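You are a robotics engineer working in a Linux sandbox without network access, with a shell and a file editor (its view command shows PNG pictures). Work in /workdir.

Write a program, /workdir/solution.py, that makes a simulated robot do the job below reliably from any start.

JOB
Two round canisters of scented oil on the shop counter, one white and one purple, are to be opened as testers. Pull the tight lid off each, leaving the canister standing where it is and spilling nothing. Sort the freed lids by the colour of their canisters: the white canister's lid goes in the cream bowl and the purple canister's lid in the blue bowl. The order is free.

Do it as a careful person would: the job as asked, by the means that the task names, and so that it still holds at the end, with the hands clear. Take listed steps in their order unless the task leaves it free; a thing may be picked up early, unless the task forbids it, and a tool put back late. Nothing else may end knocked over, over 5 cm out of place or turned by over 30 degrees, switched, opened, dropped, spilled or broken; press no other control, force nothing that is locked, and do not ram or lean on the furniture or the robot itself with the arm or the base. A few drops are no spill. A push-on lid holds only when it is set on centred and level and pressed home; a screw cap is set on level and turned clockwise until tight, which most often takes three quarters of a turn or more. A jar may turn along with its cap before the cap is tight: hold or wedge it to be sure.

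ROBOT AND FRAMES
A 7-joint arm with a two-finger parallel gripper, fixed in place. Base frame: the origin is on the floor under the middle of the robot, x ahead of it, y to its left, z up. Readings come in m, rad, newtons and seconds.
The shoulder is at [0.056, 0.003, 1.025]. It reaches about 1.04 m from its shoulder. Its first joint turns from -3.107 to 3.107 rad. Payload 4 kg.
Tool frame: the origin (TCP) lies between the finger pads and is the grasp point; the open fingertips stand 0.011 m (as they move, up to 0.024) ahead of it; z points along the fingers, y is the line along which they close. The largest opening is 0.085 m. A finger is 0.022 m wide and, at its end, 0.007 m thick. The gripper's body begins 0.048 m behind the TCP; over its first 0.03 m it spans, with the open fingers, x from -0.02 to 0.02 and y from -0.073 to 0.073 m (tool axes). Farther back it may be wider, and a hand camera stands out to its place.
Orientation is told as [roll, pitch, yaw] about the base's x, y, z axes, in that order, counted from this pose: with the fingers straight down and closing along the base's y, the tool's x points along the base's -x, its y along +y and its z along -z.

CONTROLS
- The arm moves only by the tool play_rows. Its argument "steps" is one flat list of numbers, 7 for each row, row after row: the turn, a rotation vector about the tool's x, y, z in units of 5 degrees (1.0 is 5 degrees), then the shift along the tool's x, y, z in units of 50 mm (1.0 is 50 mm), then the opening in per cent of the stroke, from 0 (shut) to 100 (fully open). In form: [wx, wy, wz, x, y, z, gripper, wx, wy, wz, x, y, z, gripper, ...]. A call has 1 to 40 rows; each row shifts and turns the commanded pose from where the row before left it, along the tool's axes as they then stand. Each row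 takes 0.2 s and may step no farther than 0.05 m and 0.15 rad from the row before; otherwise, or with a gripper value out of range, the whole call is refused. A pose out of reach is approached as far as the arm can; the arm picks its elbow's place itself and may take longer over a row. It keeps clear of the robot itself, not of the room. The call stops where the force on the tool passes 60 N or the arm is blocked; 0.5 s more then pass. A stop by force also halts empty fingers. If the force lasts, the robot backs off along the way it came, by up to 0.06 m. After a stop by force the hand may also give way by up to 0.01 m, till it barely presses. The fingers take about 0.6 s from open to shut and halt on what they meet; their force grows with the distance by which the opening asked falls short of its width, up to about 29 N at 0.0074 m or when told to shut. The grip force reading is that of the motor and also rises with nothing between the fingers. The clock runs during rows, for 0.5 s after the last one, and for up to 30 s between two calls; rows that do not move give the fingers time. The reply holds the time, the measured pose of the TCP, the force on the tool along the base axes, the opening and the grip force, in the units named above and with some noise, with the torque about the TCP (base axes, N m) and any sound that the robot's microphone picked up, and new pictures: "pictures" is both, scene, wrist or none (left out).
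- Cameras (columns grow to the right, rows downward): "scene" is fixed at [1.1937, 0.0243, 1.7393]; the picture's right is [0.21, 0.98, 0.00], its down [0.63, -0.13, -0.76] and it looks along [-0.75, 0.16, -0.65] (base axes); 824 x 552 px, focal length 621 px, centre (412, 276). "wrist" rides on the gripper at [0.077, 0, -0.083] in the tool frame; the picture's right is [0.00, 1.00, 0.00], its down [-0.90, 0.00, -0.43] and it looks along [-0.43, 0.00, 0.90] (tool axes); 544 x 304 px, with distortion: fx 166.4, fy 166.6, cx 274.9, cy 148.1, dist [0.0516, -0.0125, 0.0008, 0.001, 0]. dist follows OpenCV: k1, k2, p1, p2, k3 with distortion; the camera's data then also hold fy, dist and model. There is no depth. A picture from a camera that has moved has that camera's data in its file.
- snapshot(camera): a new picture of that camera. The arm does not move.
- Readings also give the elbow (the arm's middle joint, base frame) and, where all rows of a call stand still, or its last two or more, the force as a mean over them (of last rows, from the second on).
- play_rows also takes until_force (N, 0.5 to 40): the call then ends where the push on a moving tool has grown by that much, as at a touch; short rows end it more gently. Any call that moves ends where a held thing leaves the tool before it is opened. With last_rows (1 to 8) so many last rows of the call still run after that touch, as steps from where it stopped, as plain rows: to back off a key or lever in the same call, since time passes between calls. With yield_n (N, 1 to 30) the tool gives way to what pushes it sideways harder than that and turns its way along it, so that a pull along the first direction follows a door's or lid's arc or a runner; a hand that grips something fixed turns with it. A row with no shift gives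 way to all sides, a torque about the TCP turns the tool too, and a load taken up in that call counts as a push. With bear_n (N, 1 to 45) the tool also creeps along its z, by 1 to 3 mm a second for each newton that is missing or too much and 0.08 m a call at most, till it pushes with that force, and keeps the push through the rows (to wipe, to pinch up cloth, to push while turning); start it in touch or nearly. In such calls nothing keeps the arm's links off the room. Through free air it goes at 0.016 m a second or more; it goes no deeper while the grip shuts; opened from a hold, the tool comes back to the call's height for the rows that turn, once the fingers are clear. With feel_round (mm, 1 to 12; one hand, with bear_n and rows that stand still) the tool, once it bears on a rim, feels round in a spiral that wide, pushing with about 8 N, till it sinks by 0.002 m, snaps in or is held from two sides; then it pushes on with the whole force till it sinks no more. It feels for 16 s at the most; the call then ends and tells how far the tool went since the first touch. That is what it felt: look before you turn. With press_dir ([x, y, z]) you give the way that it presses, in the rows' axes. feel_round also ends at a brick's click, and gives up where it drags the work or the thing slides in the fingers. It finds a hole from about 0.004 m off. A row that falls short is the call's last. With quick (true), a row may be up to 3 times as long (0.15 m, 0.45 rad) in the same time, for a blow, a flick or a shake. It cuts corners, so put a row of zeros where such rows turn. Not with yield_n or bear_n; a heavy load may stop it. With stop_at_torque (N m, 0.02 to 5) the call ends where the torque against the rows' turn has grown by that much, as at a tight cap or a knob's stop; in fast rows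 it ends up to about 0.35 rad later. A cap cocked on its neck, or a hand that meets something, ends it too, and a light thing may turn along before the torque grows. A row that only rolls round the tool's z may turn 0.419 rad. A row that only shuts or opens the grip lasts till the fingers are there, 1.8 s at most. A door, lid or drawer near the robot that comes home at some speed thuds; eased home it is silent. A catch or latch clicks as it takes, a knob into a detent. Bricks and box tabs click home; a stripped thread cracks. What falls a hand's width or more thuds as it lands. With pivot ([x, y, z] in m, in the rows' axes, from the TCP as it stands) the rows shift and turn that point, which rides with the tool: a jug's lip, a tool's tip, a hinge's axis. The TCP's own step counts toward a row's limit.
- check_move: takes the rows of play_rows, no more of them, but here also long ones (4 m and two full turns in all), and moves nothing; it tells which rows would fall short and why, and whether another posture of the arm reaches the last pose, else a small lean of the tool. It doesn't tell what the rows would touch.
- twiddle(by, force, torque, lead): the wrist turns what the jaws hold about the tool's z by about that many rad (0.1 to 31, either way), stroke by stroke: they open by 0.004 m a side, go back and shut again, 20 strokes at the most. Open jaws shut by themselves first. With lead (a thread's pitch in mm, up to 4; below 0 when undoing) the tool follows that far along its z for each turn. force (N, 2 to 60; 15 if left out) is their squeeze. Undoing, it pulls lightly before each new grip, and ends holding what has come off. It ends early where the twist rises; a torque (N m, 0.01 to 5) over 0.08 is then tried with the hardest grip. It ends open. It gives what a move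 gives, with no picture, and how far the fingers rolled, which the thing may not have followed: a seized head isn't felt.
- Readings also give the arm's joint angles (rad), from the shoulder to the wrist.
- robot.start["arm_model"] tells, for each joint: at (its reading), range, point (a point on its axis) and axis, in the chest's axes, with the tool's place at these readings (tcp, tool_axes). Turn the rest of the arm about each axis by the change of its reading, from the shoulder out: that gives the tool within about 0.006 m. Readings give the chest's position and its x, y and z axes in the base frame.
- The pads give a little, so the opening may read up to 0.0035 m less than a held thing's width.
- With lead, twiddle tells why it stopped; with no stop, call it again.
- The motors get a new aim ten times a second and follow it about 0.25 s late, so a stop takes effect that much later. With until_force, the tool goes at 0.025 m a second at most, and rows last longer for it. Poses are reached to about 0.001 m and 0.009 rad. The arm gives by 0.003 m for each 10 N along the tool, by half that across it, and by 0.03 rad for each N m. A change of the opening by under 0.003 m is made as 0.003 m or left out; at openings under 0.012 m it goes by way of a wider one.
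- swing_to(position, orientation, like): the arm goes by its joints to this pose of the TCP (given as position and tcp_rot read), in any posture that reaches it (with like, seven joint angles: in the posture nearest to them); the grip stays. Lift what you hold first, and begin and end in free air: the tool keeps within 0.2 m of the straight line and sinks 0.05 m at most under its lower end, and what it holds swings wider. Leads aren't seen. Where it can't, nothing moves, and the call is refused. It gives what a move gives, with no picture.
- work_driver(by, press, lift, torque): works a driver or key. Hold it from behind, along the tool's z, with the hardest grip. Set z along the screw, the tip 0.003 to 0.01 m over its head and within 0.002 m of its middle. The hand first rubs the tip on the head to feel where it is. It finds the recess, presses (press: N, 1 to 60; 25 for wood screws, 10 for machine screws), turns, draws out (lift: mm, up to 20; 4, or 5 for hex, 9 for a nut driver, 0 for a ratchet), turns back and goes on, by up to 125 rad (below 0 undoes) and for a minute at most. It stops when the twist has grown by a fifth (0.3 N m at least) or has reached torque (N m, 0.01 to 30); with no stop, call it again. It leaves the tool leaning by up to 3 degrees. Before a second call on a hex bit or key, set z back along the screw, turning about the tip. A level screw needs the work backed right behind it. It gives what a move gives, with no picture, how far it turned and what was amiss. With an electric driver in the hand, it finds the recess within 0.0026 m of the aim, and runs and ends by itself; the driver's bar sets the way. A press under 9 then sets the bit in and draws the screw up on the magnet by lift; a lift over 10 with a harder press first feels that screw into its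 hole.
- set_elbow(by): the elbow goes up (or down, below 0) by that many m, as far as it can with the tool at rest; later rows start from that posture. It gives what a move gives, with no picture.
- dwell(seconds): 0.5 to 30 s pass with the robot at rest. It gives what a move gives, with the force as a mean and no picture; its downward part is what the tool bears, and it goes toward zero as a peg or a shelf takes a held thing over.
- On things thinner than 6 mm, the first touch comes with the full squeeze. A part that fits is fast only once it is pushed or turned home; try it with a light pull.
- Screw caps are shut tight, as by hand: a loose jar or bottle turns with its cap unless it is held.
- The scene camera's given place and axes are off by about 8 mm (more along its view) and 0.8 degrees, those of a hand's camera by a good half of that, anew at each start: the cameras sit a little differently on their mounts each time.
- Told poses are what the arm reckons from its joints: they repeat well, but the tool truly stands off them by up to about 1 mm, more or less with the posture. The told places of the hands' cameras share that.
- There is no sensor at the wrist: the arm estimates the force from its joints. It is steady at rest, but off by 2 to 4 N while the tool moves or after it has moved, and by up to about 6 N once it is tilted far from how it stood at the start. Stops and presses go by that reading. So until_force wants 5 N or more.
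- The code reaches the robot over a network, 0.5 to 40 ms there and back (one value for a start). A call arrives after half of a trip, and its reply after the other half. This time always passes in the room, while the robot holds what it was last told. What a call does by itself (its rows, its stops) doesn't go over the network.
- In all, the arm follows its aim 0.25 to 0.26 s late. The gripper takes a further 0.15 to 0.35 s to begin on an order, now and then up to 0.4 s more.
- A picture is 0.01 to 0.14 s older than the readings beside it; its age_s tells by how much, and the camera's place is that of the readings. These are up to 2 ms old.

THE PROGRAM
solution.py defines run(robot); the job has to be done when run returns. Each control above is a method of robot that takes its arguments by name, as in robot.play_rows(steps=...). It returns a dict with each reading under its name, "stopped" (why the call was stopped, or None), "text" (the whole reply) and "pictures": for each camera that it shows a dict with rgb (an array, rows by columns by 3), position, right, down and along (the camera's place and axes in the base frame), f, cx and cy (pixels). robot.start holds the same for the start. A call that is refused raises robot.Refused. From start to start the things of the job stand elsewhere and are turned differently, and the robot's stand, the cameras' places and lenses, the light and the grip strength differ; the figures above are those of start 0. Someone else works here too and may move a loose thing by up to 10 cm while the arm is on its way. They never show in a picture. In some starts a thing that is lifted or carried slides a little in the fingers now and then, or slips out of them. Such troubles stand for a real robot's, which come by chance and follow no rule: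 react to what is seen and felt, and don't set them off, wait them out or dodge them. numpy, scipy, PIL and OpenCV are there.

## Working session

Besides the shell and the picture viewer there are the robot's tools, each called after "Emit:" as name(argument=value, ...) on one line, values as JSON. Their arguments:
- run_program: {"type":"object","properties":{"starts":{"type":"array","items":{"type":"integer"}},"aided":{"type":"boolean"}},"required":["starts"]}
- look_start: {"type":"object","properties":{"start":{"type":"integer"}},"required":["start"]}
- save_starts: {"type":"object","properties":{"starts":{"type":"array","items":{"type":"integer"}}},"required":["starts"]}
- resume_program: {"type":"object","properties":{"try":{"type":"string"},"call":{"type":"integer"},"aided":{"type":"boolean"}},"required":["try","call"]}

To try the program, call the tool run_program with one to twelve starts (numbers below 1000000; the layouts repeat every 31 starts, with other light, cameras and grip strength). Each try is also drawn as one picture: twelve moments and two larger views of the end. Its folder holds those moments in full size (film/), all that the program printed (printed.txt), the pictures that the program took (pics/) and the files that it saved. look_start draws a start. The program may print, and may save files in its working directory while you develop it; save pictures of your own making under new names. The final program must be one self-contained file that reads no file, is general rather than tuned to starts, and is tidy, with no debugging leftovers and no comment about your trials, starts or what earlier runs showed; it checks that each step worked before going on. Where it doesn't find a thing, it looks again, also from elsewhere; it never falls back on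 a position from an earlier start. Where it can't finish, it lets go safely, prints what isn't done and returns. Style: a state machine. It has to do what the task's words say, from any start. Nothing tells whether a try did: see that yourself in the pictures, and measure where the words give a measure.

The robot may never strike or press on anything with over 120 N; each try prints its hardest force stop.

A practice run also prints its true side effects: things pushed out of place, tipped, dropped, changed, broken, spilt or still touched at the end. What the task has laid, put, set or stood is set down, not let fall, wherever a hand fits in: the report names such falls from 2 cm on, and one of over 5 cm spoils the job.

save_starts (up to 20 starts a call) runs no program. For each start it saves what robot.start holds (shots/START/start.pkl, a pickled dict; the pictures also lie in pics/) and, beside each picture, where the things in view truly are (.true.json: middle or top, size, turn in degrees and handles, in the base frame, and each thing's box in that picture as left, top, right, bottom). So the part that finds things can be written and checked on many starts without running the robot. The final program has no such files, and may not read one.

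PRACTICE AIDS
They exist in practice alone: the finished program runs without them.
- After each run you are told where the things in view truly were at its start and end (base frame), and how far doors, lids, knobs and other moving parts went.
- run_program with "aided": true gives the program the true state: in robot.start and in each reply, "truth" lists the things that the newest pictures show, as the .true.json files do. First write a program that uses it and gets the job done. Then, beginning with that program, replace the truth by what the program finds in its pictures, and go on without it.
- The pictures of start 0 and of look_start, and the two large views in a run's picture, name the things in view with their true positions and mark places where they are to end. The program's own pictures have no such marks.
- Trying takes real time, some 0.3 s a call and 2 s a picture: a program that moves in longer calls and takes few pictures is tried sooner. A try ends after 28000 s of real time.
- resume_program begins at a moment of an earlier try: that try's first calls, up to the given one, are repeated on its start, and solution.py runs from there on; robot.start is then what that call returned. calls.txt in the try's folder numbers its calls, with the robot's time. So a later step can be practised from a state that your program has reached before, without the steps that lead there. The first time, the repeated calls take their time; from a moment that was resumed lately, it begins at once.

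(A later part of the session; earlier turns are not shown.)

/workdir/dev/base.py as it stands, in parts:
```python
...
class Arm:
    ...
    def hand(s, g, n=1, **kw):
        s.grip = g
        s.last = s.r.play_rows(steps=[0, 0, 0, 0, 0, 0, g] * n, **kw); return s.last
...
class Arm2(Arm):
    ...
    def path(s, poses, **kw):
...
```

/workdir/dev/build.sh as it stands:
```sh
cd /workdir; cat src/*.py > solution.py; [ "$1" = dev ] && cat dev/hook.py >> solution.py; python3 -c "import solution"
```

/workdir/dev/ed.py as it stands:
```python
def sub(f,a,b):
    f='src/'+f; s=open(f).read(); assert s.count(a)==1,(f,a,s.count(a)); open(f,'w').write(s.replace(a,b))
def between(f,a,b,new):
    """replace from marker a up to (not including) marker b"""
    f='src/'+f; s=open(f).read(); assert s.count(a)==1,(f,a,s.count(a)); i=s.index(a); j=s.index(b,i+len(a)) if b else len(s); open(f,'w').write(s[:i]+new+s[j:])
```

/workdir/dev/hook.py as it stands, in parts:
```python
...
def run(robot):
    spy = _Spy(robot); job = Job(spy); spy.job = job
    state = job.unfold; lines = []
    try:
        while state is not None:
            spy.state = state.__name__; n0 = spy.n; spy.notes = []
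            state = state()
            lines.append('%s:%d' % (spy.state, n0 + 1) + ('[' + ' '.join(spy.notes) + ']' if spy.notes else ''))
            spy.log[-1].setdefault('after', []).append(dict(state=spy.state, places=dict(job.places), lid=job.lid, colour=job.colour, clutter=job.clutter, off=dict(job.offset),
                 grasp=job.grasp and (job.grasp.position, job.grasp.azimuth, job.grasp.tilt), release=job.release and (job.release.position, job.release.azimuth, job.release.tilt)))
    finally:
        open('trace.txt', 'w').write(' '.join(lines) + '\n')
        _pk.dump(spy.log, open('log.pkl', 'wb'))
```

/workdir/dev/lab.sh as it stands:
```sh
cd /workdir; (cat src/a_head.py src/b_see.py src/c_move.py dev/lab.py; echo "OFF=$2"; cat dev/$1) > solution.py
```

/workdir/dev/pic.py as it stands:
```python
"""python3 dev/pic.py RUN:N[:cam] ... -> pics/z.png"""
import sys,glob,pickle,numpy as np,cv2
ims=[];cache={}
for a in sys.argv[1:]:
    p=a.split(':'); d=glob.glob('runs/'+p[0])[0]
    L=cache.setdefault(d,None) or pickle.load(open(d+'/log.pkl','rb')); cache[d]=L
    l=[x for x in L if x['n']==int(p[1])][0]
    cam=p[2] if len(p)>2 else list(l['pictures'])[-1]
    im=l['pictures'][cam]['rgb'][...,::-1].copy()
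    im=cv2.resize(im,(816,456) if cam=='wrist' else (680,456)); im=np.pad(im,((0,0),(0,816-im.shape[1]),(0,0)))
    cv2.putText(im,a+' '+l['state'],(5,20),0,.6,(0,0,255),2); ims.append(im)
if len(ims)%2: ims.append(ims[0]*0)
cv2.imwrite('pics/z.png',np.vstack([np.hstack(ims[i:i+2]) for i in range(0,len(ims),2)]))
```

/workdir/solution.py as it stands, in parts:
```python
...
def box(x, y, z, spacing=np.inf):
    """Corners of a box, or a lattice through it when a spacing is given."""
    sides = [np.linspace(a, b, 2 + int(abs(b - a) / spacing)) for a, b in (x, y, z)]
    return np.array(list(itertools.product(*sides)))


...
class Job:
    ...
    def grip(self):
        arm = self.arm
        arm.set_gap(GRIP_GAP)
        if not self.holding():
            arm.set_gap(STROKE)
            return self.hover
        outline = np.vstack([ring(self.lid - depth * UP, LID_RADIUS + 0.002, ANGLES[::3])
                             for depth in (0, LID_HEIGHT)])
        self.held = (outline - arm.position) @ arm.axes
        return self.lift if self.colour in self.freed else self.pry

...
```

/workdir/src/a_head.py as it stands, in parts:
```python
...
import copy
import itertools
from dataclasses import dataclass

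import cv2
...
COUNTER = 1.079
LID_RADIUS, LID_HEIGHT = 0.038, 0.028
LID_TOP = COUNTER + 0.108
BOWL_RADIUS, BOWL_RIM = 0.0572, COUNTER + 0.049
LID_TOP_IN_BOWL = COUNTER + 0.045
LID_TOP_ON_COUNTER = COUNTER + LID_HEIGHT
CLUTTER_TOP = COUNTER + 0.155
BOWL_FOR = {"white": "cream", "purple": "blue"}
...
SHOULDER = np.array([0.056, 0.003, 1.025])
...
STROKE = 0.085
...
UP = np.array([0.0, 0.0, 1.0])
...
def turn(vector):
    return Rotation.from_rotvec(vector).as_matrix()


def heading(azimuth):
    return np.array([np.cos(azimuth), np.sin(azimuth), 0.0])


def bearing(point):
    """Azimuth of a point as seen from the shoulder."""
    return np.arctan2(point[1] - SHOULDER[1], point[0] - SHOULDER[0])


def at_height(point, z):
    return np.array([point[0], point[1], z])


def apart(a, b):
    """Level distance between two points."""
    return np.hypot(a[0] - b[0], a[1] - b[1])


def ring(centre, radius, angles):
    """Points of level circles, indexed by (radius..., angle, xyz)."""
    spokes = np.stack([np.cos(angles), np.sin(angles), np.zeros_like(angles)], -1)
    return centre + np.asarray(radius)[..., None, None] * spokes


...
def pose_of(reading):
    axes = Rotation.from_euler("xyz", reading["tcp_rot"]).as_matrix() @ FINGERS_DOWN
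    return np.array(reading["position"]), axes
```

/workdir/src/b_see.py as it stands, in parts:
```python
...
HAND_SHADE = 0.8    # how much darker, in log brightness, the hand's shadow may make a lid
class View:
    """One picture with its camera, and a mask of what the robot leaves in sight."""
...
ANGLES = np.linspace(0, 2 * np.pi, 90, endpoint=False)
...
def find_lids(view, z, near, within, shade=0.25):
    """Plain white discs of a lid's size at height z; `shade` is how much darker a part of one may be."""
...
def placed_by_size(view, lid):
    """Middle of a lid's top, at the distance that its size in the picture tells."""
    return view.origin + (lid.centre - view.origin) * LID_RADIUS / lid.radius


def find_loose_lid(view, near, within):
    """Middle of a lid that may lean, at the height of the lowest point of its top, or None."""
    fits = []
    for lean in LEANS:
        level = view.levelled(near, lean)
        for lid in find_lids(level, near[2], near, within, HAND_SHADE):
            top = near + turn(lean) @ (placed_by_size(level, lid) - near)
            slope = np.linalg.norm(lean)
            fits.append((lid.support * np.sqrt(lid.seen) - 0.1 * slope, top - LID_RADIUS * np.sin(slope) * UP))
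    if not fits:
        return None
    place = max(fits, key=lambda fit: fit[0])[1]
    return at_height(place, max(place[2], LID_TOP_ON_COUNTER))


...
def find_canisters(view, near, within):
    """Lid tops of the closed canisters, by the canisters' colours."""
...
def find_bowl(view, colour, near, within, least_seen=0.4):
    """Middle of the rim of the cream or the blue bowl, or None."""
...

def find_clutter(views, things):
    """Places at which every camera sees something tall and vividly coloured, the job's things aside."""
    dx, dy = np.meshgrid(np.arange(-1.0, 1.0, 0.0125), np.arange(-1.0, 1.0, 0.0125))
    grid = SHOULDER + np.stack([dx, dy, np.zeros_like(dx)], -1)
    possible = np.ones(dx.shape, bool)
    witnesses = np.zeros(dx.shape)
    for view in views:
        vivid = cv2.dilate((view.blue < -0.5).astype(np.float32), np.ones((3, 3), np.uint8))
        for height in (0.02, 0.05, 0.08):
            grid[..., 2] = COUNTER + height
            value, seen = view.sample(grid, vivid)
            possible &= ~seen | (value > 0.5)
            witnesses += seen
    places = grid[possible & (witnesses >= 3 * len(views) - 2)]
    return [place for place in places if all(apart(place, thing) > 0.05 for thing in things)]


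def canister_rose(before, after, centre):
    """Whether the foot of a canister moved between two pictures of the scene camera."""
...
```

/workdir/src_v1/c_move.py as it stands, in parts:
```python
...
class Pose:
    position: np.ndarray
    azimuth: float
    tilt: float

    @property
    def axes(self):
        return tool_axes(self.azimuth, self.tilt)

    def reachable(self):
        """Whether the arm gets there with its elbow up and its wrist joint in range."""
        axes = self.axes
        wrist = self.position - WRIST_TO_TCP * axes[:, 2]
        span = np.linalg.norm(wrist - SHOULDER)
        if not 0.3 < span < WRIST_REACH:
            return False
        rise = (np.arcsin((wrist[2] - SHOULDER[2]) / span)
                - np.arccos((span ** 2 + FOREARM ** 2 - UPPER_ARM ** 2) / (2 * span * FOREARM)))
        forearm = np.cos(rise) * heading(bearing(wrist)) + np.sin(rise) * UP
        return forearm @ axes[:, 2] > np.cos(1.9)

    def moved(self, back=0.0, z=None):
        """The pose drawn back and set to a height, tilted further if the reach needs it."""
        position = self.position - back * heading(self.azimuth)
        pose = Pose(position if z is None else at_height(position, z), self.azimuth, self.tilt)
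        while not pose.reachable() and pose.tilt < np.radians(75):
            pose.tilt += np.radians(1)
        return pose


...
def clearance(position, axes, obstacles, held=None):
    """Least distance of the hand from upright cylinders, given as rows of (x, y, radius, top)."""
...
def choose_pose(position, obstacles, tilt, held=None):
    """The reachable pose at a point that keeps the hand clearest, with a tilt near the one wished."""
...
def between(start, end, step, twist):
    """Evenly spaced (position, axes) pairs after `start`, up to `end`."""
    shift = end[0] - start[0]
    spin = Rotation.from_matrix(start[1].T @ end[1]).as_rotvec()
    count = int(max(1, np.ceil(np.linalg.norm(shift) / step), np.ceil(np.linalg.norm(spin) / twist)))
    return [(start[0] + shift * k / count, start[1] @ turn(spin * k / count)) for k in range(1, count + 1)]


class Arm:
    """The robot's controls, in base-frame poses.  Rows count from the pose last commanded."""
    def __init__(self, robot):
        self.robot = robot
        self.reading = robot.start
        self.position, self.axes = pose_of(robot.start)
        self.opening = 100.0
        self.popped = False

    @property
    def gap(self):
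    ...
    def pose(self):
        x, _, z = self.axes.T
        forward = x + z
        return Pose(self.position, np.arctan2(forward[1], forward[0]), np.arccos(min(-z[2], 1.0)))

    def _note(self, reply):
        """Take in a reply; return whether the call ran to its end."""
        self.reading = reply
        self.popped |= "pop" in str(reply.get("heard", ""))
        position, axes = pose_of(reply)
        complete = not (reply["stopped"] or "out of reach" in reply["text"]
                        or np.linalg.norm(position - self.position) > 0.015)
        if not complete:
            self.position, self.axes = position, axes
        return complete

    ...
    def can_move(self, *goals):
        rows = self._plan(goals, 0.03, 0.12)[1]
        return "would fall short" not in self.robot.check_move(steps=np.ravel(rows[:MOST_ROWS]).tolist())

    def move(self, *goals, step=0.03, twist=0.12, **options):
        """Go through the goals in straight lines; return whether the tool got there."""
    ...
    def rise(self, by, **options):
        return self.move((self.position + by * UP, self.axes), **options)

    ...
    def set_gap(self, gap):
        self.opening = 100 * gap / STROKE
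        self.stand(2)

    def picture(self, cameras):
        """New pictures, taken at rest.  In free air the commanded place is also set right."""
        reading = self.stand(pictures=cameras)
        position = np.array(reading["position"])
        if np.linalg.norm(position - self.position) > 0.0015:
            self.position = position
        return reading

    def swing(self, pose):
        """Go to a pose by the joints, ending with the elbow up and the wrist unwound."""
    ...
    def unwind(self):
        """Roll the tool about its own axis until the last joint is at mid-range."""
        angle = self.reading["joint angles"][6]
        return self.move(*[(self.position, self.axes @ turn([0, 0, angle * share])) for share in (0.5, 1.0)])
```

```bash
cd /workdir && python3 - <<'E'
import sys; sys.path.insert(0,'dev')
from ed import *
sub('b_see.py','- 0.1 * slope','- 0.2 * slope')

sub('c_move.py','''        self.popped = False

''','''        self.popped = False         # whether the last sound heard from a lid was that of its coming off

''')
sub('c_move.py','''        self.popped |= "pop" in str(reply.get("heard", ""))
''','''        for sound in re.findall("pop|snap", str(reply.get("heard", ""))):
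            self.popped = sound == "pop"
''')
sub('a_head.py','import itertools\n','import itertools\nimport re\n')
sub('c_move.py','''    @property
    def gap(self):
        return self.reading["finger_gap"]
''','''    @property
    def holding(self):
        """Whether the fingers squeeze something as wide as a lid."""
        return abs(self.reading["finger_gap"] - 2 * LID_RADIUS) < 0.004 and self.reading["finger_force"] > 4
''')
E
cat > src/d_job.py <<'E'


# ---------------------------------------------------------------- the job

GRIP_OVER_TOP = 0.002                   # only the fingertips hold the lid: more would wedge in a bowl
HOVER_HEIGHT = LID_TOP + 0.085
CARRY_HEIGHT = LID_TOP + 0.049
SURVEY_HEIGHT = COUNTER + 0.31
RELEASE_HEIGHT = BOWL_RIM + 0.0115
RELEASE_GAP = 2 * LID_RADIUS + 0.0036
GRIP_GAP = 2 * LID_RADIUS - 0.005       # shutting fully would strike the brittle lid at full speed
LEAST_TILT = np.radians(22)
SURVEY_SWIVELS = (0.0, 0.45, -0.45, -1.0, 1.0)
PRY_LEAN, PRY_DRAG, PRY_STEP = 0.04, 0.007, 0.0006
PRY_STROKES = [(1, -0.0015, 0.003), (-1, 0.0035, -0.0015), (1, -0.0015, 0.004),   # side, lift from, lift to
               (-1, -0.002, 0.004), (1, 0.0045, -0.002), (-1, -0.002, 0.005)]


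class Job:
    """The state machine: each state is a method that returns the next state.

    unfold > survey > choose, then for each canister
    hover (> calibrate) > reach > grip > pry > lift > carry > set_down > release > check > choose,
    and at last park > report.  The other states mend what has gone wrong on that way.
    """

    def __init__(self, robot):
        self.arm = Arm(robot)
        self.offset = {"wrist": np.zeros(3), "scene": np.zeros(3)}
        self.calibrated = False
        self.places = {}            # canisters and bowls, by colour
        self.clutter = []
        self.freed = set()          # colours of the canisters whose lids have come off
        self.done = set()
        self.failed = {}
        self.tries = {}
        self.colour = None          # the canister being dealt with
        self.lid = None             # middle of its lid's top
        self.grasp = None           # pose at which the lid is taken
        self.drop = None            # pose at which it is let go
        self.held = None            # outline of the lid in the hand, in the tool frame

    def run(self):
        state = self.unfold
        while state is not None:
            state = state()

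    # -- helpers

    @property
    def bowl(self):
        return BOWL_FOR[self.colour]

    def view(self, reading, camera):
        return View(reading, camera, self.offset[camera], self.held)

    def look(self, camera="wrist"):
        return self.view(self.arm.picture(camera), camera)

    def last_views(self):
        return [self.view(self.arm.reading, camera) for camera in ("wrist", "scene")]

    def worn_out(self, step, limit):
        """Count a try at a step; tell whether there have been too many."""
        key = (self.colour, step)
        self.tries[key] = self.tries.get(key, 0) + 1
        return self.tries[key] > limit

    def obstacles(self, but_at=None):
        """The counter and the things on it, except for a thing that stands at the given point."""
        rows = [[*place[:2], 0.01, CLUTTER_TOP] for place in self.clutter]
        rows.append([*self.arm.position[:2], 2.0, COUNTER - 0.015])
        for name, place in self.places.items():
            if but_at is None or apart(place, but_at) > 0.03:
                rows.append([*place[:2], LID_RADIUS, LID_TOP] if name in BOWL_FOR
                            else [*place[:2], BOWL_RADIUS, BOWL_RIM])
        return np.array(rows)

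    def travel(self, goal, height, step=0.03):
        """Go up, across and down to a pose, as low as is clear from the given height on.
        Where the joints do not allow that, swing there high over everything."""
        arm, obstacles = self.arm, self.obstacles()
        for extra in (0.0, 0.03, 0.06, 0.09):
            ends = [pose.moved(z=max(pose.position[2], height + extra)) for pose in (arm.pose, goal)]
            across = between(*[(pose.position, pose.axes) for pose in ends], 0.025, 0.15)
            if min(clearance(*point, obstacles, self.held) for point in across) > 0.012:
                break
        if arm.can_move(*ends, goal) and arm.move(*ends, goal, step=step) and not arm.wound_up:
            return True
        if self.held is not None and not arm.holding:
            return False
        arm.move(arm.pose.moved(z=SURVEY_HEIGHT))
        return (arm.position[2] > HOVER_HEIGHT and arm.swing(goal.moved(z=SURVEY_HEIGHT))
                and arm.move(ends[1], goal, step=step))

    def observe(self):
        """Look with both cameras, update the places and return the names of the things seen."""
        self.arm.picture("both")
        near, far = map(find_things, self.last_views())
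        shifts = [near[name] - far[name] for name in near if name in far and apart(near[name], far[name]) < 0.05]
        shift = np.median(shifts, axis=0) if shifts else np.zeros(3)
        self.offset["scene"] = self.offset["scene"] + shift
        seen = {name: place + shift for name, place in far.items()} | near
        self.places.update(seen)
        return set(seen)

    def survey_pose(self, point, swivel=0.0):
        """A high pose from which the hand's camera overlooks a point and its surroundings."""
        distance = np.clip(apart(point, SHOULDER) - 0.24, 0.36, 0.55)
        azimuth = bearing(point) + swivel
        position = at_height(SHOULDER + distance * heading(azimuth), SURVEY_HEIGHT)
        return Pose(position, azimuth, np.radians(40)).moved()

    def middle(self):
        return np.mean(list(self.places.values()) or [self.arm.position], axis=0)

    def search(self, wanted, point):
        """Look from one place after another until all the wanted things have been seen."""
        wanted = set(wanted)
        for swivel in SURVEY_SWIVELS:
            self.travel(self.survey_pose(point, swivel), SURVEY_HEIGHT)
            wanted -= self.observe()
            if not wanted:
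                return True
        return False

    def sight_lid(self, within):
        """The lid that is being dealt with, as the hand's camera finds it now, or None."""
        if self.colour in self.freed:
            return find_loose_lid(self.look(), self.lid, within)
        lids = [lid.centre for lid in find_lids(self.look(), LID_TOP, self.lid, within, HAND_SHADE)]
        return min(lids, key=lambda lid: apart(lid, self.lid), default=None)

    def stray_lid(self, view):
        """Where the freed lid lies in a view: on its canister, in its bowl or elsewhere on the counter."""
        others = [self.places[BOWL_FOR[colour]] for colour in self.done]
        lids = [find_loose_lid(view, at_height(self.places[self.colour], LID_TOP + 0.005), 0.05),
                find_loose_lid(view, at_height(self.places[self.bowl], BOWL_RIM), 0.06)]
        lids += [lid.centre for lid in find_lids(view, LID_TOP_ON_COUNTER, SHOULDER, 1.0, HAND_SHADE)]
        return next((lid for lid in lids if lid is not None
                     and all(apart(lid, other) > BOWL_RADIUS for other in others)), None)

    def in_bowl(self, lid):
        return lid is not None and apart(lid, self.places[self.bowl]) < 0.025 and lid[2] < BOWL_RIM + 0.015

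    def open_hand(self):
        self.arm.set_gap(STROKE)
        self.held = None

    def finish(self):
        self.done.add(self.colour)
        return self.choose

    def give_up(self, reason):
        self.failed[self.colour] = reason
        return self.choose

    # -- states: getting ready

    def unfold(self):
        """Lift the hand out of the clutter and turn it so that its camera is on top."""
        arm = self.arm
        self.places = find_things(self.view(arm.reading, "scene"))
        start, axes, azimuth = arm.position, arm.axes, bearing(arm.position)
        across = np.cross(heading(azimuth), UP)
        outwards = max(0.42 - apart(start, SHOULDER), 0.0) * heading(azimuth)
        arm.move((at_height(start, max(start[2], SURVEY_HEIGHT - 0.14)), axes),
                 (at_height(start, SURVEY_HEIGHT - 0.06), turn(0.38 * across) @ axes),
                 (at_height(start + outwards, SURVEY_HEIGHT), turn(0.6 * across) @ axes))
        if arm.position[2] > SURVEY_HEIGHT - 0.04:
            for point in (self.middle(), arm.position):
                if arm.swing(self.survey_pose(point)) or (arm.unwind() and arm.swing(self.survey_pose(point))):
                    return self.survey
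        self.failed = dict.fromkeys(BOWL_FOR, "the hand could not be raised and turned")
        return self.report

    def survey(self):
        """Find the canisters, the bowls and the clutter."""
        everything = {*BOWL_FOR, *BOWL_FOR.values()}
        self.search(everything - set(self.places), self.middle())
        if apart(self.survey_pose(self.middle()).position, self.arm.position) > 0.08:
            self.search([], self.middle())
        self.clutter = find_clutter(self.last_views(), self.places.values())
        return self.choose

    def choose(self):
        """Take the nearer of the canisters that are left."""
        left = [colour for colour in BOWL_FOR if colour not in self.done and colour not in self.failed]
        if not left:
            return self.park
        self.colour = min(left, key=lambda c: apart(self.places[c], SHOULDER) if c in self.places else np.inf)
        if self.colour not in self.places or self.bowl not in self.places:
            return self.give_up("the canister or its bowl was not found")
        self.lid = at_height(self.places[self.colour], LID_TOP)
        self.arm.popped = False
        return self.hover

    # -- states: taking a lid off

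    def hover(self):
        """Plan the grasp, go above the lid and find it again from there."""
        if self.worn_out("hover", 16):
            return self.give_up("the hand could not be set round the lid")
        bowl = self.places[self.bowl]
        tilt = Pose(bowl, bearing(bowl), LEAST_TILT).moved(z=RELEASE_HEIGHT + 0.015).tilt
        self.grasp = choose_pose(self.lid + GRIP_OVER_TOP * UP, self.obstacles(but_at=self.lid), tilt)
        if self.grasp is None:
            return self.give_up("the hand cannot get at the lid")
        arrived = self.travel(self.grasp.moved(back=0.06, z=HOVER_HEIGHT), HOVER_HEIGHT)
        lid = self.sight_lid(0.03) if arrived else None
        if lid is None:
            return self.find_lost_lid if self.colour in self.freed else self.find_moved_canister
        shift, self.lid = np.linalg.norm(lid - self.lid), lid
        if self.colour not in self.freed:
            self.places[self.colour] = lid
        elif self.in_bowl(lid):
            return self.finish()
        if shift > 0.015:
            return self.hover
        return self.reach if self.calibrated else self.calibrate

    def calibrate(self):
        """Find how the camera sits on the hand: only its offset turns when the hand rolls over the lid."""
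        arm = self.arm
        position, axes = arm.position, arm.axes
        design, measured = [], []
        for roll in (0.8, -0.8, 0.0):
            arm.move((position, axes @ turn([0, 0, roll])))
            view = self.look()
            lids = find_lids(view, LID_TOP, self.lid, 0.03, HAND_SHADE)
            if not lids:
                return self.find_moved_canister
            measured.append(placed_by_size(view, lids[0]))
            design.append(np.hstack([np.eye(3)[:, :2], -pose_of(arm.reading)[1]]))
        design, measured = np.vstack(design), np.ravel(np.array(measured) - LID_TOP * UP)
        solution = np.linalg.lstsq(design, measured, rcond=None)[0]
        if np.abs(design @ solution - measured).max() < 0.004:
            self.offset["wrist"] = solution[2:]
            self.calibrated = True
        return self.hover

    def reach(self):
        """Come down round the lid, measuring it once more from close by."""
        arm = self.arm
        self.grasp.position = self.lid + GRIP_OVER_TOP * UP
        if self.colour in self.freed:
            arm.move(self.grasp.moved(back=0.012, z=CARRY_HEIGHT))
            arm.move(self.grasp.moved(back=0.012, z=self.lid[2] + 0.045), step=0.005, until_force=8)
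        else:
            arm.move(self.grasp.moved(back=0.012, z=self.lid[2] + 0.032), step=0.02)
        lid = self.sight_lid(0.015)
        if lid is None or apart(lid, self.lid) > 0.008:
            return self.hover
        self.lid = lid
        self.grasp.position = self.lid + GRIP_OVER_TOP * UP
        arm.move(self.grasp.moved(z=arm.position[2] - 0.01), self.grasp, step=0.005, until_force=8)
        if arm.position[2] > self.grasp.position[2] + 0.004:
            return self.hover
        lid = self.sight_lid(0.015)
        return self.hover if lid is None or apart(lid, self.lid) > 0.005 else self.grip

    def grip(self):
        arm = self.arm
        arm.set_gap(GRIP_GAP)
        if not arm.holding:
            self.open_hand()
            return self.hover
        outline = np.vstack([ring(self.lid - depth * UP, LID_RADIUS + 0.002, ANGLES[::3])
                             for depth in (0, LID_HEIGHT)])
        self.held = (outline - arm.position) @ arm.axes
        return self.lift if arm.popped else self.pry

    def pry(self):
        """Lever the lid off: lean the canister a little and draw its foot slowly over the counter
        while the hand goes from a light press to a light pull, and back, until the lid pops."""
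        arm = self.arm
        position, axes = arm.position, arm.axes
        forward = heading(self.grasp.azimuth)

        def leaning(side, shift, lift):
            return position + shift * np.cross(UP, forward) + lift * UP, turn(side * PRY_LEAN * forward) @ axes

        for side, start, end in PRY_STROKES:
            arm.move(leaning(side, -side * PRY_DRAG, start), step=0.004, twist=0.03)
            if arm.holding and not arm.popped:
                arm.move(leaning(side, side * PRY_DRAG, end), step=PRY_STEP)
            if arm.popped or not arm.holding:
                break
        if arm.holding:
            arm.move((position + (0.003 if arm.popped else 0.0) * UP, axes), step=0.004, twist=0.03)
        if not arm.popped:
            return self.let_go
        self.freed.add(self.colour)
        return self.lift if arm.holding else self.find_lost_lid

    def lift(self):
        """Draw the lid up, making sure at first that the canister stays behind."""
        arm = self.arm
        self.freed.add(self.colour)
        if apart(self.lid, self.places[self.colour]) < 0.02:
            before = self.look("scene")
            arm.rise(0.009, step=0.005)
            if arm.holding and canister_rose(before, self.look("scene"), self.lid):
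                arm.move(self.grasp, step=0.004)
                return self.let_go
        if arm.holding:
            arm.move(self.grasp.moved(z=self.lid[2] + 0.023), self.grasp.moved(z=CARRY_HEIGHT), step=0.012)
        return self.carry if arm.holding else self.find_lost_lid

    # -- states: laying it in its bowl

    def carry(self):
        """Bring the lid over its bowl and find the rim there, beyond the lid."""
        arm, place = self.arm, self.places[self.bowl]
        self.drop = choose_pose(at_height(place, RELEASE_HEIGHT), self.obstacles(but_at=place), self.grasp.tilt)
        if self.drop is None or self.worn_out("carry", 10):
            return self.put_back
        arrived = self.travel(self.drop.moved(back=0.025, z=BOWL_RIM + 0.047), CARRY_HEIGHT, step=0.025)
        rim = find_bowl(self.look(), self.bowl, place, 0.13, least_seen=0.25) if arrived else None
        if not arm.holding:
            return self.find_lost_lid
        if rim is None:
            return self.find_moved_bowl
        self.places[self.bowl] = rim
        return self.set_down if apart(rim, place) < 0.012 else self.carry

    def set_down(self):
        """Lower the lid into the bowl, and see that the rim is all round it."""
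        arm, place = self.arm, self.places[self.bowl]
        self.drop.position = at_height(place, RELEASE_HEIGHT)
        arm.move(self.drop.moved(z=BOWL_RIM + 0.037), step=0.015)
        if arm.holding and not arm.move(self.drop, step=0.005, until_force=7) and arm.holding:
            arm.rise(0.002)
        rim = find_bowl(self.look(), self.bowl, place, 0.02, least_seen=0.25)
        if not arm.holding:
            return self.find_lost_lid
        doubtful = rim is None or apart(rim, place) > 0.008 or arm.position[2] > RELEASE_HEIGHT + 0.014
        return self.carry if doubtful and not self.worn_out("set down", 3) else self.release

    def release(self):
        """Open the fingers just enough and draw them out of the bowl."""
        self.arm.set_gap(RELEASE_GAP)
        self.held = None
        self.arm.rise(0.03, step=0.007)
        return self.check

    def check(self):
        """See that the lid has stayed behind and lies in its bowl."""
        arm = self.arm
        view = self.look()
        if self.in_bowl(find_loose_lid(view, at_height(self.places[self.bowl], LID_TOP_IN_BOWL), 0.025)):
            self.open_hand()
            return self.finish()
        lid = find_loose_lid(view, arm.position - GRIP_OVER_TOP * UP, 0.02)
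        if lid is not None and lid[2] > arm.position[2] - 0.02 and not self.worn_out("release", 2):
            return self.unwedge
        return self.find_lost_lid

    # -- states: mending

    def find_moved_canister(self):
        """The canister is not where it was: look the counter over again."""
        if not self.search([self.colour], self.lid):
            return self.give_up("the canister was not found again")
        self.lid = at_height(self.places[self.colour], LID_TOP)
        return self.hover

    def let_go(self):
        """The lid has stayed on: release it and begin again."""
        self.open_hand()
        self.arm.popped = False
        self.freed.discard(self.colour)
        self.lid = at_height(self.lid, LID_TOP)
        return self.give_up("the lid would not come off") if self.worn_out("pry", 3) else self.hover

    def find_moved_bowl(self):
        """The bowl is not where it was: look for it from over the counter, the lid still in hand."""
        others = [place for name, place in self.places.items() if name != self.bowl]
        for spot in [self.arm.position, (self.places[self.bowl] + self.middle()) / 2] + others:
            self.travel(Pose(spot, bearing(spot), 0.1).moved(z=CARRY_HEIGHT + 0.02), CARRY_HEIGHT)
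            if not self.arm.holding:
                return self.find_lost_lid
            if self.bowl in self.observe():
                return self.carry
        return self.put_back

    def unwedge(self):
        """The lid has come up with the open fingers: go back down, grip it afresh and let go a little higher."""
        self.arm.move(self.drop, step=0.005, until_force=7)
        self.arm.set_gap(GRIP_GAP)
        self.arm.rise(0.005)
        return self.release

    def find_lost_lid(self):
        """The lid has left the hand: look where it has come to rest."""
        point = self.arm.position
        self.arm.move(self.arm.pose.moved(z=max(point[2], CARRY_HEIGHT)), step=0.012)
        self.open_hand()
        if not self.worn_out("find", 6):
            for swivel in SURVEY_SWIVELS:
                self.travel(self.survey_pose(point, swivel), SURVEY_HEIGHT)
                self.observe()
                for view in self.last_views():
                    self.lid = self.stray_lid(view)
                    if self.lid is not None:
                        return self.hover
        return self.give_up("the lid was lost")

    def put_back(self):
        """The lid cannot be brought to its bowl: lay it back where it was taken from."""
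        self.travel(self.grasp.moved(z=self.grasp.position[2] + 0.025), CARRY_HEIGHT)
        self.arm.move(self.grasp, step=0.005, until_force=7)
        self.open_hand()
        return self.give_up("the lid could not be brought into its bowl")

    # -- states: ending

    def park(self):
        """Take the hand clear and see that each lid still lies in its bowl."""
        self.travel(self.survey_pose(self.middle()), HOVER_HEIGHT)
        self.observe()
        views = self.last_views()
        for self.colour in sorted(self.done):
            there = any(find_lids(view, LID_TOP_IN_BOWL, self.places[self.bowl], 0.03, HAND_SHADE) for view in views)
            if not there and not self.worn_out("park", 1):
                self.done.remove(self.colour)
                return self.find_lost_lid
        return self.report

    def report(self):
        for colour, reason in self.failed.items():
            print(f"Not done: the {colour} canister's lid is not in the {BOWL_FOR[colour]} bowl ({reason}).")
        if not self.failed:
            print("Both canisters are open and each lid lies in its bowl.")
        return None


def run(robot):
    Job(robot).run()
E
python3 - <<'E'
import sys; sys.path.insert(0,'dev')
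from ed import *
sub('b_see.py','''def find_clutter(views, things):''','''def find_things(view):
    """The closed canisters and the bowls that a view shows, by colour."""
    found = find_canisters(view, SHOULDER, 1.0)
    for colour in BOWL_FOR.values():
        found[colour] = find_bowl(view, colour, SHOULDER, 1.0)
    return {name: place for name, place in found.items() if place is not None}


def find_clutter(views, things):''')
E
sed -i 's/job.release and (job.release.position, job.release.azimuth, job.release.tilt)/job.drop and (job.drop.position, job.drop.azimuth, job.drop.tilt)/' dev/hook.py
sed -i 's/carry:\\d+ set_down:(\\d+) check/carry:\\d+ set_down:(\\d+) release:\\d+ check/' dev/rep.py
sh dev/build.sh dev
```

```text
(no output)
```

```bash
cd /workdir && python3 - <<'E'
import sys; sys.path.insert(0,'dev')
from ed import *
sub('d_job.py','return self.lift if arm.popped else self.pry','return self.lift if self.colour in self.freed else self.pry')
sub('d_job.py','''        arm = self.arm
        self.freed.add(self.colour)
        if apart(self.lid''','''        arm = self.arm
        if apart(self.lid''')
E
cat > dev/faults.py <<'E'


# ---- practice-only fault injection (aided runs only), to exercise the mending states
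import os as _os
_plain_run = run
def run(robot):
    assert 'truth' in robot.start
    rng = np.random.default_rng(int(abs(robot.start['position'][0]) * 1e4 + abs(robot.start['pictures']['scene']['rgb'].astype(int).sum()) % 1000))
    modes = {c: MODES[rng.integers(len(MODES))] for c in BOWL_FOR}; fired = set()
    print('FAULTS', modes)
    real = robot.play_rows; box = {}
    class R:
        start = robot.start; Refused = robot.Refused
        def __getattr__(s, k): return getattr(robot, k)
        def play_rows(s, steps, **kw):
            job = box['job']; m = modes.get(job.colour); st = box.get('state'); n = len(steps) // 7
            k = None
            if job.colour not in fired and job.held is not None and n > 2:
                if m == 'lift' and st == 'lift': k = rng.integers(0, n - 1)
                if m == 'early' and st == 'carry': k = rng.integers(1, 4)
                if m == 'mid' and st == 'carry': k = rng.integers(3, max(4, n - 4))
                if m == 'late' and st == 'carry': k = rng.integers(n - 5, n - 1)
            if k is None: return real(steps=steps, **kw)
            fired.add(job.colour); rows = np.reshape(steps, (-1, 7))[:k + 2].copy(); g = rows[0, 6]; rows[k:, 6] = 100
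            real(steps=rows.ravel().tolist()); real(steps=[0, 0, 0, 0, 0, 0, 100] * 4)
            o = dict(real(steps=[0, 0, 0, 0, 0, 0, g] * 3, pictures='both')); o['stopped'] = 'injected drop'
            print('DROP', job.colour, m, k, n, o['position'], [(np.round(t['centre'], 3).tolist(), t.get('tilt')) for t in o['truth'] if t['name'] == 'canister lid'])
            return o
    init = Job.__init__
    def __init__(s, r): init(s, r); box['job'] = s
    Job.__init__ = __init__
    def wrap(name):
        f = getattr(Job, name)
        def g(s):
            box['state'] = name; m = modes.get(s.colour)
            if s.colour not in fired:
                if m == 'nopry' and name == 'pry':
                    fired.add(s.colour); s.freed.add(s.colour); return s.lift
                d = rng.uniform(.02, .1) * heading(rng.uniform(0, 6.3))
                if m == 'can' and name == 'hover':
                    fired.add(s.colour); s.lid = s.lid + d; s.places[s.colour] = s.places[s.colour] + d; print('CAN', d)
                if m == 'bowl' and name == 'carry':
                    fired.add(s.colour); s.places[s.bowl] = s.places[s.bowl] + d; print('BOWL', d)
            return f(s)
        g.__name__ = name; setattr(Job, name, g)
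    for name in ('hover', 'pry', 'lift', 'carry', 'set_down', 'reach', 'find_lost_lid'): wrap(name)
    _plain_run(R())
E
cat > dev/fb.sh <<'E'
# sh dev/fb.sh "['lift','mid']"  -> dev build with injected faults
cd /workdir; sh dev/build.sh dev; echo "MODES = $1" >> solution.py; cat dev/faults.py >> solution.py; python3 -c "import solution"
E
sh dev/fb.sh "['lift','early','mid','late']"
```

```text
(no output)
```

Emit:
run_program(starts=[0,1,4,30], aided=true)

```text
start 0: the program ran to its end; ended at 194 s after 133 calls; force stops 0; side effects: none; picture: runs/026_start0/film.png
truly, at the start (base frame, m): lidded canister middle [0.699, 0.199, 1.128], turned -36.0 degrees; canister lid middle [0.699, 0.199, 1.173], turned -36.0 degrees; mixing bowl middle [0.73, -0.011, 1.104], turned -148.0 degrees; lidded canister middle [0.624, 0.385, 1.128], turned -49.0 degrees; canister lid middle [0.624, 0.385, 1.173], turned -49.0 degrees; mixing bowl middle [0.529, 0.132, 1.104], turned -15.0 degrees
truly, at the end (base frame, m): lidded canister middle [0.699, 0.2, 1.128], turned -36.0 degrees; canister lid middle [0.731, -0.011, 1.108], turned -53.0 degrees; mixing bowl middle [0.73, -0.011, 1.104], turned -148.0 degrees; lidded canister middle [0.626, 0.387, 1.128], turned -49.0 degrees; canister lid middle [0.534, 0.132, 1.108], turned -67.0 degrees; mixing bowl middle [0.529, 0.132, 1.104], turned -15.0 degrees; marker cap middle [0.438, 0.388, 1.206], turned 135.0 degrees; marker cap middle [0.419, 0.406, 1.206], turned 135.0 degrees; marker pen middle [0.419, 0.406, 1.151], turned 135.0 degrees; pen pot middle [0.427, 0.397, 1.135], turned 125.0 degrees; marker cap middle [0.403, 0.498, 1.27], turned 135.0 degrees; marker cap middle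 [0.498, 0.469, 1.206], turned 135.0 degrees; marker cap middle [0.479, 0.488, 1.206], turned 135.0 degrees; marker pen middle [0.497, 0.469, 1.151], turned 135.0 degrees
FAULTS {'white': 'lift', 'purple': 'lift'}
DROP white lift 2 4 [0.7003, 0.1998, 1.2359] [([0.699, 0.201, 1.174], 0), ([0.624, 0.385, 1.173], 0)]
DROP purple lift 1 4 [0.6238, 0.3847, 1.2273] [([0.731, -0.011, 1.108], 0), ([0.623, 0.382, 1.181], 16)]
Both canisters are open and each lid lies in its bowl.

start 1: the program ran to its end; ended at 283 s after 160 calls; force stops 0; side effects: none; picture: runs/026_start1/film.png
truly, at the start (base frame, m): lidded canister middle [0.745, 0.26, 1.128], turned -19.0 degrees; canister lid middle [0.745, 0.26, 1.173], turned -19.0 degrees; mixing bowl middle [0.765, 0.006, 1.104], turned 150.0 degrees; lidded canister middle [0.53, 0.297, 1.128], turned 43.0 degrees; canister lid middle [0.53, 0.297, 1.173], turned 43.0 degrees; mixing bowl middle [0.6, 0.148, 1.104], turned -124.0 degrees; small glass middle [0.918, 0.034, 1.119], turned 135.0 degrees
truly, at the end (base frame, m): lidded canister middle [0.745, 0.262, 1.128], turned -18.0 degrees; canister lid middle [0.747, 0.259, 1.18], turned -17.0 degrees; mixing bowl middle [0.765, 0.006, 1.104], turned 150.0 degrees; lidded canister middle [0.53, 0.298, 1.128], turned 43.0 degrees; canister lid middle [0.599, 0.148, 1.107], turned 2.0 degrees; mixing bowl middle [0.6, 0.148, 1.104], turned -124.0 degrees; marker cap middle [0.501, 0.381, 1.206], turned 135.0 degrees; marker cap middle [0.483, 0.399, 1.206], turned 135.0 degrees; marker pen middle [0.501, 0.38, 1.151], turned 135.0 degrees; marker pen middle [0.482, 0.399, 1.151], turned 135.0 degrees; pen pot middle [0.491, 0.39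, 1.135], turned 125.0 degrees; marker cap middle [0.468, 0.492, 1.27], turned 135.0 degrees; marker cap middle [0.561, 0.462, 1.206], turned 135.0 degrees
FAULTS {'white': 'lift', 'purple': 'lift'}
DROP purple lift 0 4 [0.5314, 0.2989, 1.2178] [([0.745, 0.26, 1.173], 0), ([0.53, 0.298, 1.174], 0)]
DROP white lift 1 4 [0.7457, 0.2617, 1.2275] [([0.747, 0.259, 1.18], 14), ([0.599, 0.148, 1.107], 3)]
Not done: the white canister's lid is not in the cream bowl (the lid was lost).

start 4: the program ran to its end; ended at 227 s after 135 calls; force stops 0; side effects: canister b/cap was dropped, not set down; canister lid was let fall 7 cm into its place; picture: runs/026_start4/film.png
truly, at the start (base frame, m): lidded canister middle [0.499, 0.154, 1.128], turned -30.0 degrees; canister lid middle [0.499, 0.154, 1.173], turned -30.0 degrees; mixing bowl middle [0.583, 0.342, 1.104], turned -145.0 degrees; lidded canister middle [0.66, -0.034, 1.128], turned 95.0 degrees; canister lid middle [0.66, -0.034, 1.173], turned 95.0 degrees; mixing bowl middle [0.762, 0.186, 1.104], turned -153.0 degrees; marker cap middle [0.793, -0.115, 1.206], turned -45.0 degrees; marker pen middle [0.853, -0.033, 1.151], turned -45.0 degrees; pen pot middle [0.863, -0.043, 1.135], turned -55.0 degrees; marker cap middle [0.853, -0.034, 1.206], turned -45.0 degrees; marker pen middle [0.872, -0.052, 1.151], turned -45.0 degrees; marker cap middle [0.871, -0.052, 1.206], turned -45.0 degrees
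truly, at the end (base frame, m): lidded canister middle [0.499, 0.151, 1.128], turned -34.0 degrees; canister lid middle [0.583, 0.342, 1.107], turned 79.0 degrees; mixing bowl middle [0.583, 0.342, 1.104], turned -145.0 degrees; lidded canister middle [0.661, -0.034, 1.128], turned 95.0 degrees; canister lid middle [0.757, 0.184, 1.108], turned 119.0 degrees; mixing bowl middle [0.762, 0.186, 1.104], turned -153.0 degrees; small glass middle [0.436, 0.313, 1.119], turned -45.0 degrees
FAULTS {'white': 'mid', 'purple': 'late'}
DROP white mid 5 12 [0.551, 0.282, 1.2359] [([0.536, 0.224, 1.093], 180), ([0.66, -0.034, 1.173], 0)]
DROP purple late 11 13 [0.7371, 0.1775, 1.1752] [([0.583, 0.342, 1.107], 179), ([0.757, 0.184, 1.108], 167)]
Both canisters are open and each lid lies in its bowl.

start 30: the program ran to its end; ended at 219 s after 144 calls; force stops 0; side effects: none; picture: runs/026_start30/film.png
truly, at the start (base frame, m): lidded canister middle [0.414, 0.539, 1.128], turned -176.0 degrees; canister lid middle [0.414, 0.539, 1.173], turned -176.0 degrees; mixing bowl middle [0.535, 0.358, 1.104], turned 85.0 degrees; lidded canister middle [0.275, 0.577, 1.128], turned 23.0 degrees; canister lid middle [0.275, 0.577, 1.173], turned 23.0 degrees; mixing bowl middle [0.32, 0.325, 1.104], turned -55.0 degrees
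truly, at the end (base frame, m): lidded canister middle [0.413, 0.541, 1.128], turned -176.0 degrees; canister lid middle [0.534, 0.359, 1.107], turned 168.0 degrees; mixing bowl middle [0.535, 0.358, 1.104], turned 85.0 degrees; lidded canister middle [0.274, 0.579, 1.128], turned 24.0 degrees; canister lid middle [0.231, 0.453, 1.093], turned 60.0 degrees; mixing bowl middle [0.32, 0.325, 1.104], turned -55.0 degrees; marker cap middle [0.085, 0.426, 1.206], turned -180.0 degrees; marker cap middle [0.059, 0.426, 1.206], turned -180.0 degrees; marker pen middle [0.085, 0.425, 1.151], turned -180.0 degrees; marker pen middle [0.059, 0.425, 1.151], turned -180.0 degrees; pen pot middle [0.071, 0.425, 1.135], turned 170.0 degrees; marker cap middle [0.07, 0.526, 1.206], turned -180.0 degrees; marker cap middle [-0.017, 0.48, 1.27], turned 180.0 degrees; marker cap middle [0.044, 0.526, 1.206], turned -180.0 degrees; marker pen middle [0.07, 0.525, 1.151], turned -180.0 degrees; marker pen middle [0.044, 0.525, 1.151], turned -180.0 degrees
FAULTS {'white': 'lift', 'purple': 'mid'}
DROP purple mid 8 15 [0.3, 0.3542, 1.2363] [([0.414, 0.539, 1.173], 0), ([0.231, 0.453, 1.093], 180)]
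DROP white lift 0 4 [0.4144, 0.539, 1.2188] [([0.413, 0.541, 1.174], 0), ([0.231, 0.453, 1.093], 180)]
Both canisters are open and each lid lies in its bowl.
```

```bash
cd /workdir && for d in runs/026*; do echo $d; cat $d/trace.txt | sed 's/STOP#[0-9]*(\([^)]*\))/STOP(\1)/g' | cut -c1-900; done; python3 - <<'E'
import pickle,numpy as np
for r in ('026_start30','026_start1'):
  L=pickle.load(open('/workdir/runs/%s/log.pkl'%r,'rb'))
  for l in L:
    for A in l.get('after',[]):
        if A['state'] in('find_lost_lid','hover','park'): print(r,l['n'],A['state'],A['colour'],None if A['lid'] is None else A['lid'].round(3))
E
```

```text
runs/026_start0
unfold:1 survey:3 choose:5 hover:5 calibrate:7 hover:13 reach:15 grip:19 pry:20[pop#21] lift:23[STOP(injected drop)] find_lost_lid:27 hover:31 reach:33 grip:38 lift:39 carry:43 set_down:45 carry:48 set_down:50 carry:53 set_down:55 carry:58 set_down:60 release:63 check:65 choose:67 hover:67 reach:69 grip:73 pry:74[pop#75] lift:77[STOP(injected drop)] find_lost_lid:81 hover:85 reach:87 hover:92 reach:94 grip:99 lift:100 carry:104 set_down:106 release:109 check:111 choose:113 park:113 report:115
runs/026_start1
unfold:1 survey:3 choose:5 hover:5 calibrate:7 hover:13 reach:15 grip:19 pry:20[pop#21] lift:23[STOP(injected drop)] find_lost_lid:27 hover:31 reach:33 grip:38 lift:39 carry:43 set_down:45 release:48 check:50 choose:52 hover:52 reach:54 grip:58 pry:59[pop#60] lift:62[STOP(injected drop)] find_lost_lid:66 hover:70 find_lost_lid:72[SHORT(row 7, 8 (row 7: the arm would meet the robot's body; short by 0.01 m an)] hover:80 find_lost_lid:82[SHORT(row 7, 8 (row 7: the arm would meet the robot's body; short by 0.008 m a)] hover:90 find_lost_lid:92[SHORT(row 8 (row 8: the arm would meet the robot's body; short by 0.029 m and )]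 hover:100 find_lost_lid:102[SHORT(row 8 (row 8: the arm would meet the robot's body; short by 0.029 m and )] hover:110 find_lost_lid:112 hover:118 find_lost_lid:120 choose:122 park:122 report:124
runs/026_start30
unfold:1 survey:3 choose:5 hover:5[SHORT(row 6, 7, 8, 9, 10 (row 6: joint 1 at its end (1 is at the shoulder); sh)] calibrate:9 hover:15 reach:17 grip:21 pry:22[pop#23] lift:25 carry:29[STOP(injected drop)] find_lost_lid:30 hover:34 find_lost_lid:36 hover:40 find_lost_lid:42 hover:46 find_lost_lid:48 hover:52 choose:54 hover:54 reach:56 grip:60 pry:61[pop#62] lift:64[STOP(injected drop)] find_lost_lid:68 hover:72 reach:74 grip:79 lift:80 carry:84 set_down:86 carry:89 set_down:91 carry:94 set_down:96 carry:99 set_down:101 release:104 check:106 choose:108 park:108 find_lost_lid:110 hover:114 choose:116 park:116 report:118
runs/026_start4
unfold:1 survey:3 choose:5 hover:5 calibrate:7 hover:13 reach:15 grip:19 pry:20[pop#21] lift:23 carry:27[STOP(injected drop)] find_lost_lid:28 hover:32 find_lost_lid:34 hover:38 find_lost_lid:40 hover:44 reach:46 grip:51 lift:52 carry:53 set_down:55 carry:58 set_down:60 carry:63 set_down:65 carry:68 set_down:70 release:73 check:75 choose:77 hover:77 reach:79 grip:83 pry:84[pop#87] lift:89 carry:93[STOP(injected drop)] find_lost_lid:94 hover:98 choose:100 park:100 find_lost_lid:102 hover:106 choose:108 park:108 report:110
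026_start30 8 hover purple [0.277 0.576 1.187]
026_start30 16 hover purple [0.274 0.577 1.187]
026_start30 33 find_lost_lid purple [0.313 0.326 1.131]
026_start30 35 hover purple [0.313 0.326 1.131]
026_start30 39 find_lost_lid purple [0.315 0.323 1.141]
026_start30 41 hover purple [0.315 0.323 1.141]
026_start30 45 find_lost_lid purple [0.316 0.323 1.139]
026_start30 47 hover purple [0.316 0.323 1.139]
026_start30 51 find_lost_lid purple [0.316 0.323 1.137]
026_start30 53 hover purple [0.323 0.317 1.107]
026_start30 55 hover white [0.413 0.54  1.187]
026_start30 71 find_lost_lid white [0.41  0.538 1.196]
026_start30 73 hover white [0.412 0.542 1.188]
026_start30 109 park purple [0.412 0.542 1.187]
026_start30 113 find_lost_lid purple [0.314 0.323 1.143]
026_start30 115 hover purple [0.319 0.324 1.126]
026_start30 117 park white [0.319 0.324 1.126]
026_start1 6 hover purple [0.536 0.297 1.187]
026_start1 14 hover purple [0.53  0.297 1.187]
026_start1 30 find_lost_lid purple [0.528 0.298 1.191]
026_start1 32 hover purple [0.53  0.298 1.188]
026_start1 53 hover white [0.746 0.261 1.187]
026_start1 69 find_lost_lid white [0.379 0.679 1.107]
026_start1 71 hover white [0.379 0.679 1.107]
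026_start1 79 find_lost_lid white [0.405 0.655 1.107]
026_start1 81 hover white [0.405 0.655 1.107]
026_start1 89 find_lost_lid white [0.405 0.653 1.107]
026_start1 91 hover white [0.405 0.653 1.107]
026_start1 99 find_lost_lid white [0.404 0.652 1.107]
026_start1 101 hover white [0.404 0.652 1.107]
026_start1 109 find_lost_lid white [0.725 0.04  1.135]
026_start1 111 hover white [0.725 0.04  1.135]
026_start1 117 find_lost_lid white [0.726 0.028 1.137]
026_start1 119 hover white [0.726 0.028 1.137]
026_start1 121 find_lost_lid white [0.726 0.028 1.137]
026_start1 123 park purple [0.726 0.028 1.137]
```

```bash
cd /workdir && python3 dev/pic.py 026_start30:33:wrist 026_start30:53 026_start1:69:wrist 026_start1:69:scene 026_start4:45 026_start4:57 026_start4:99 026_start0:47
```

```text
(no output)
```

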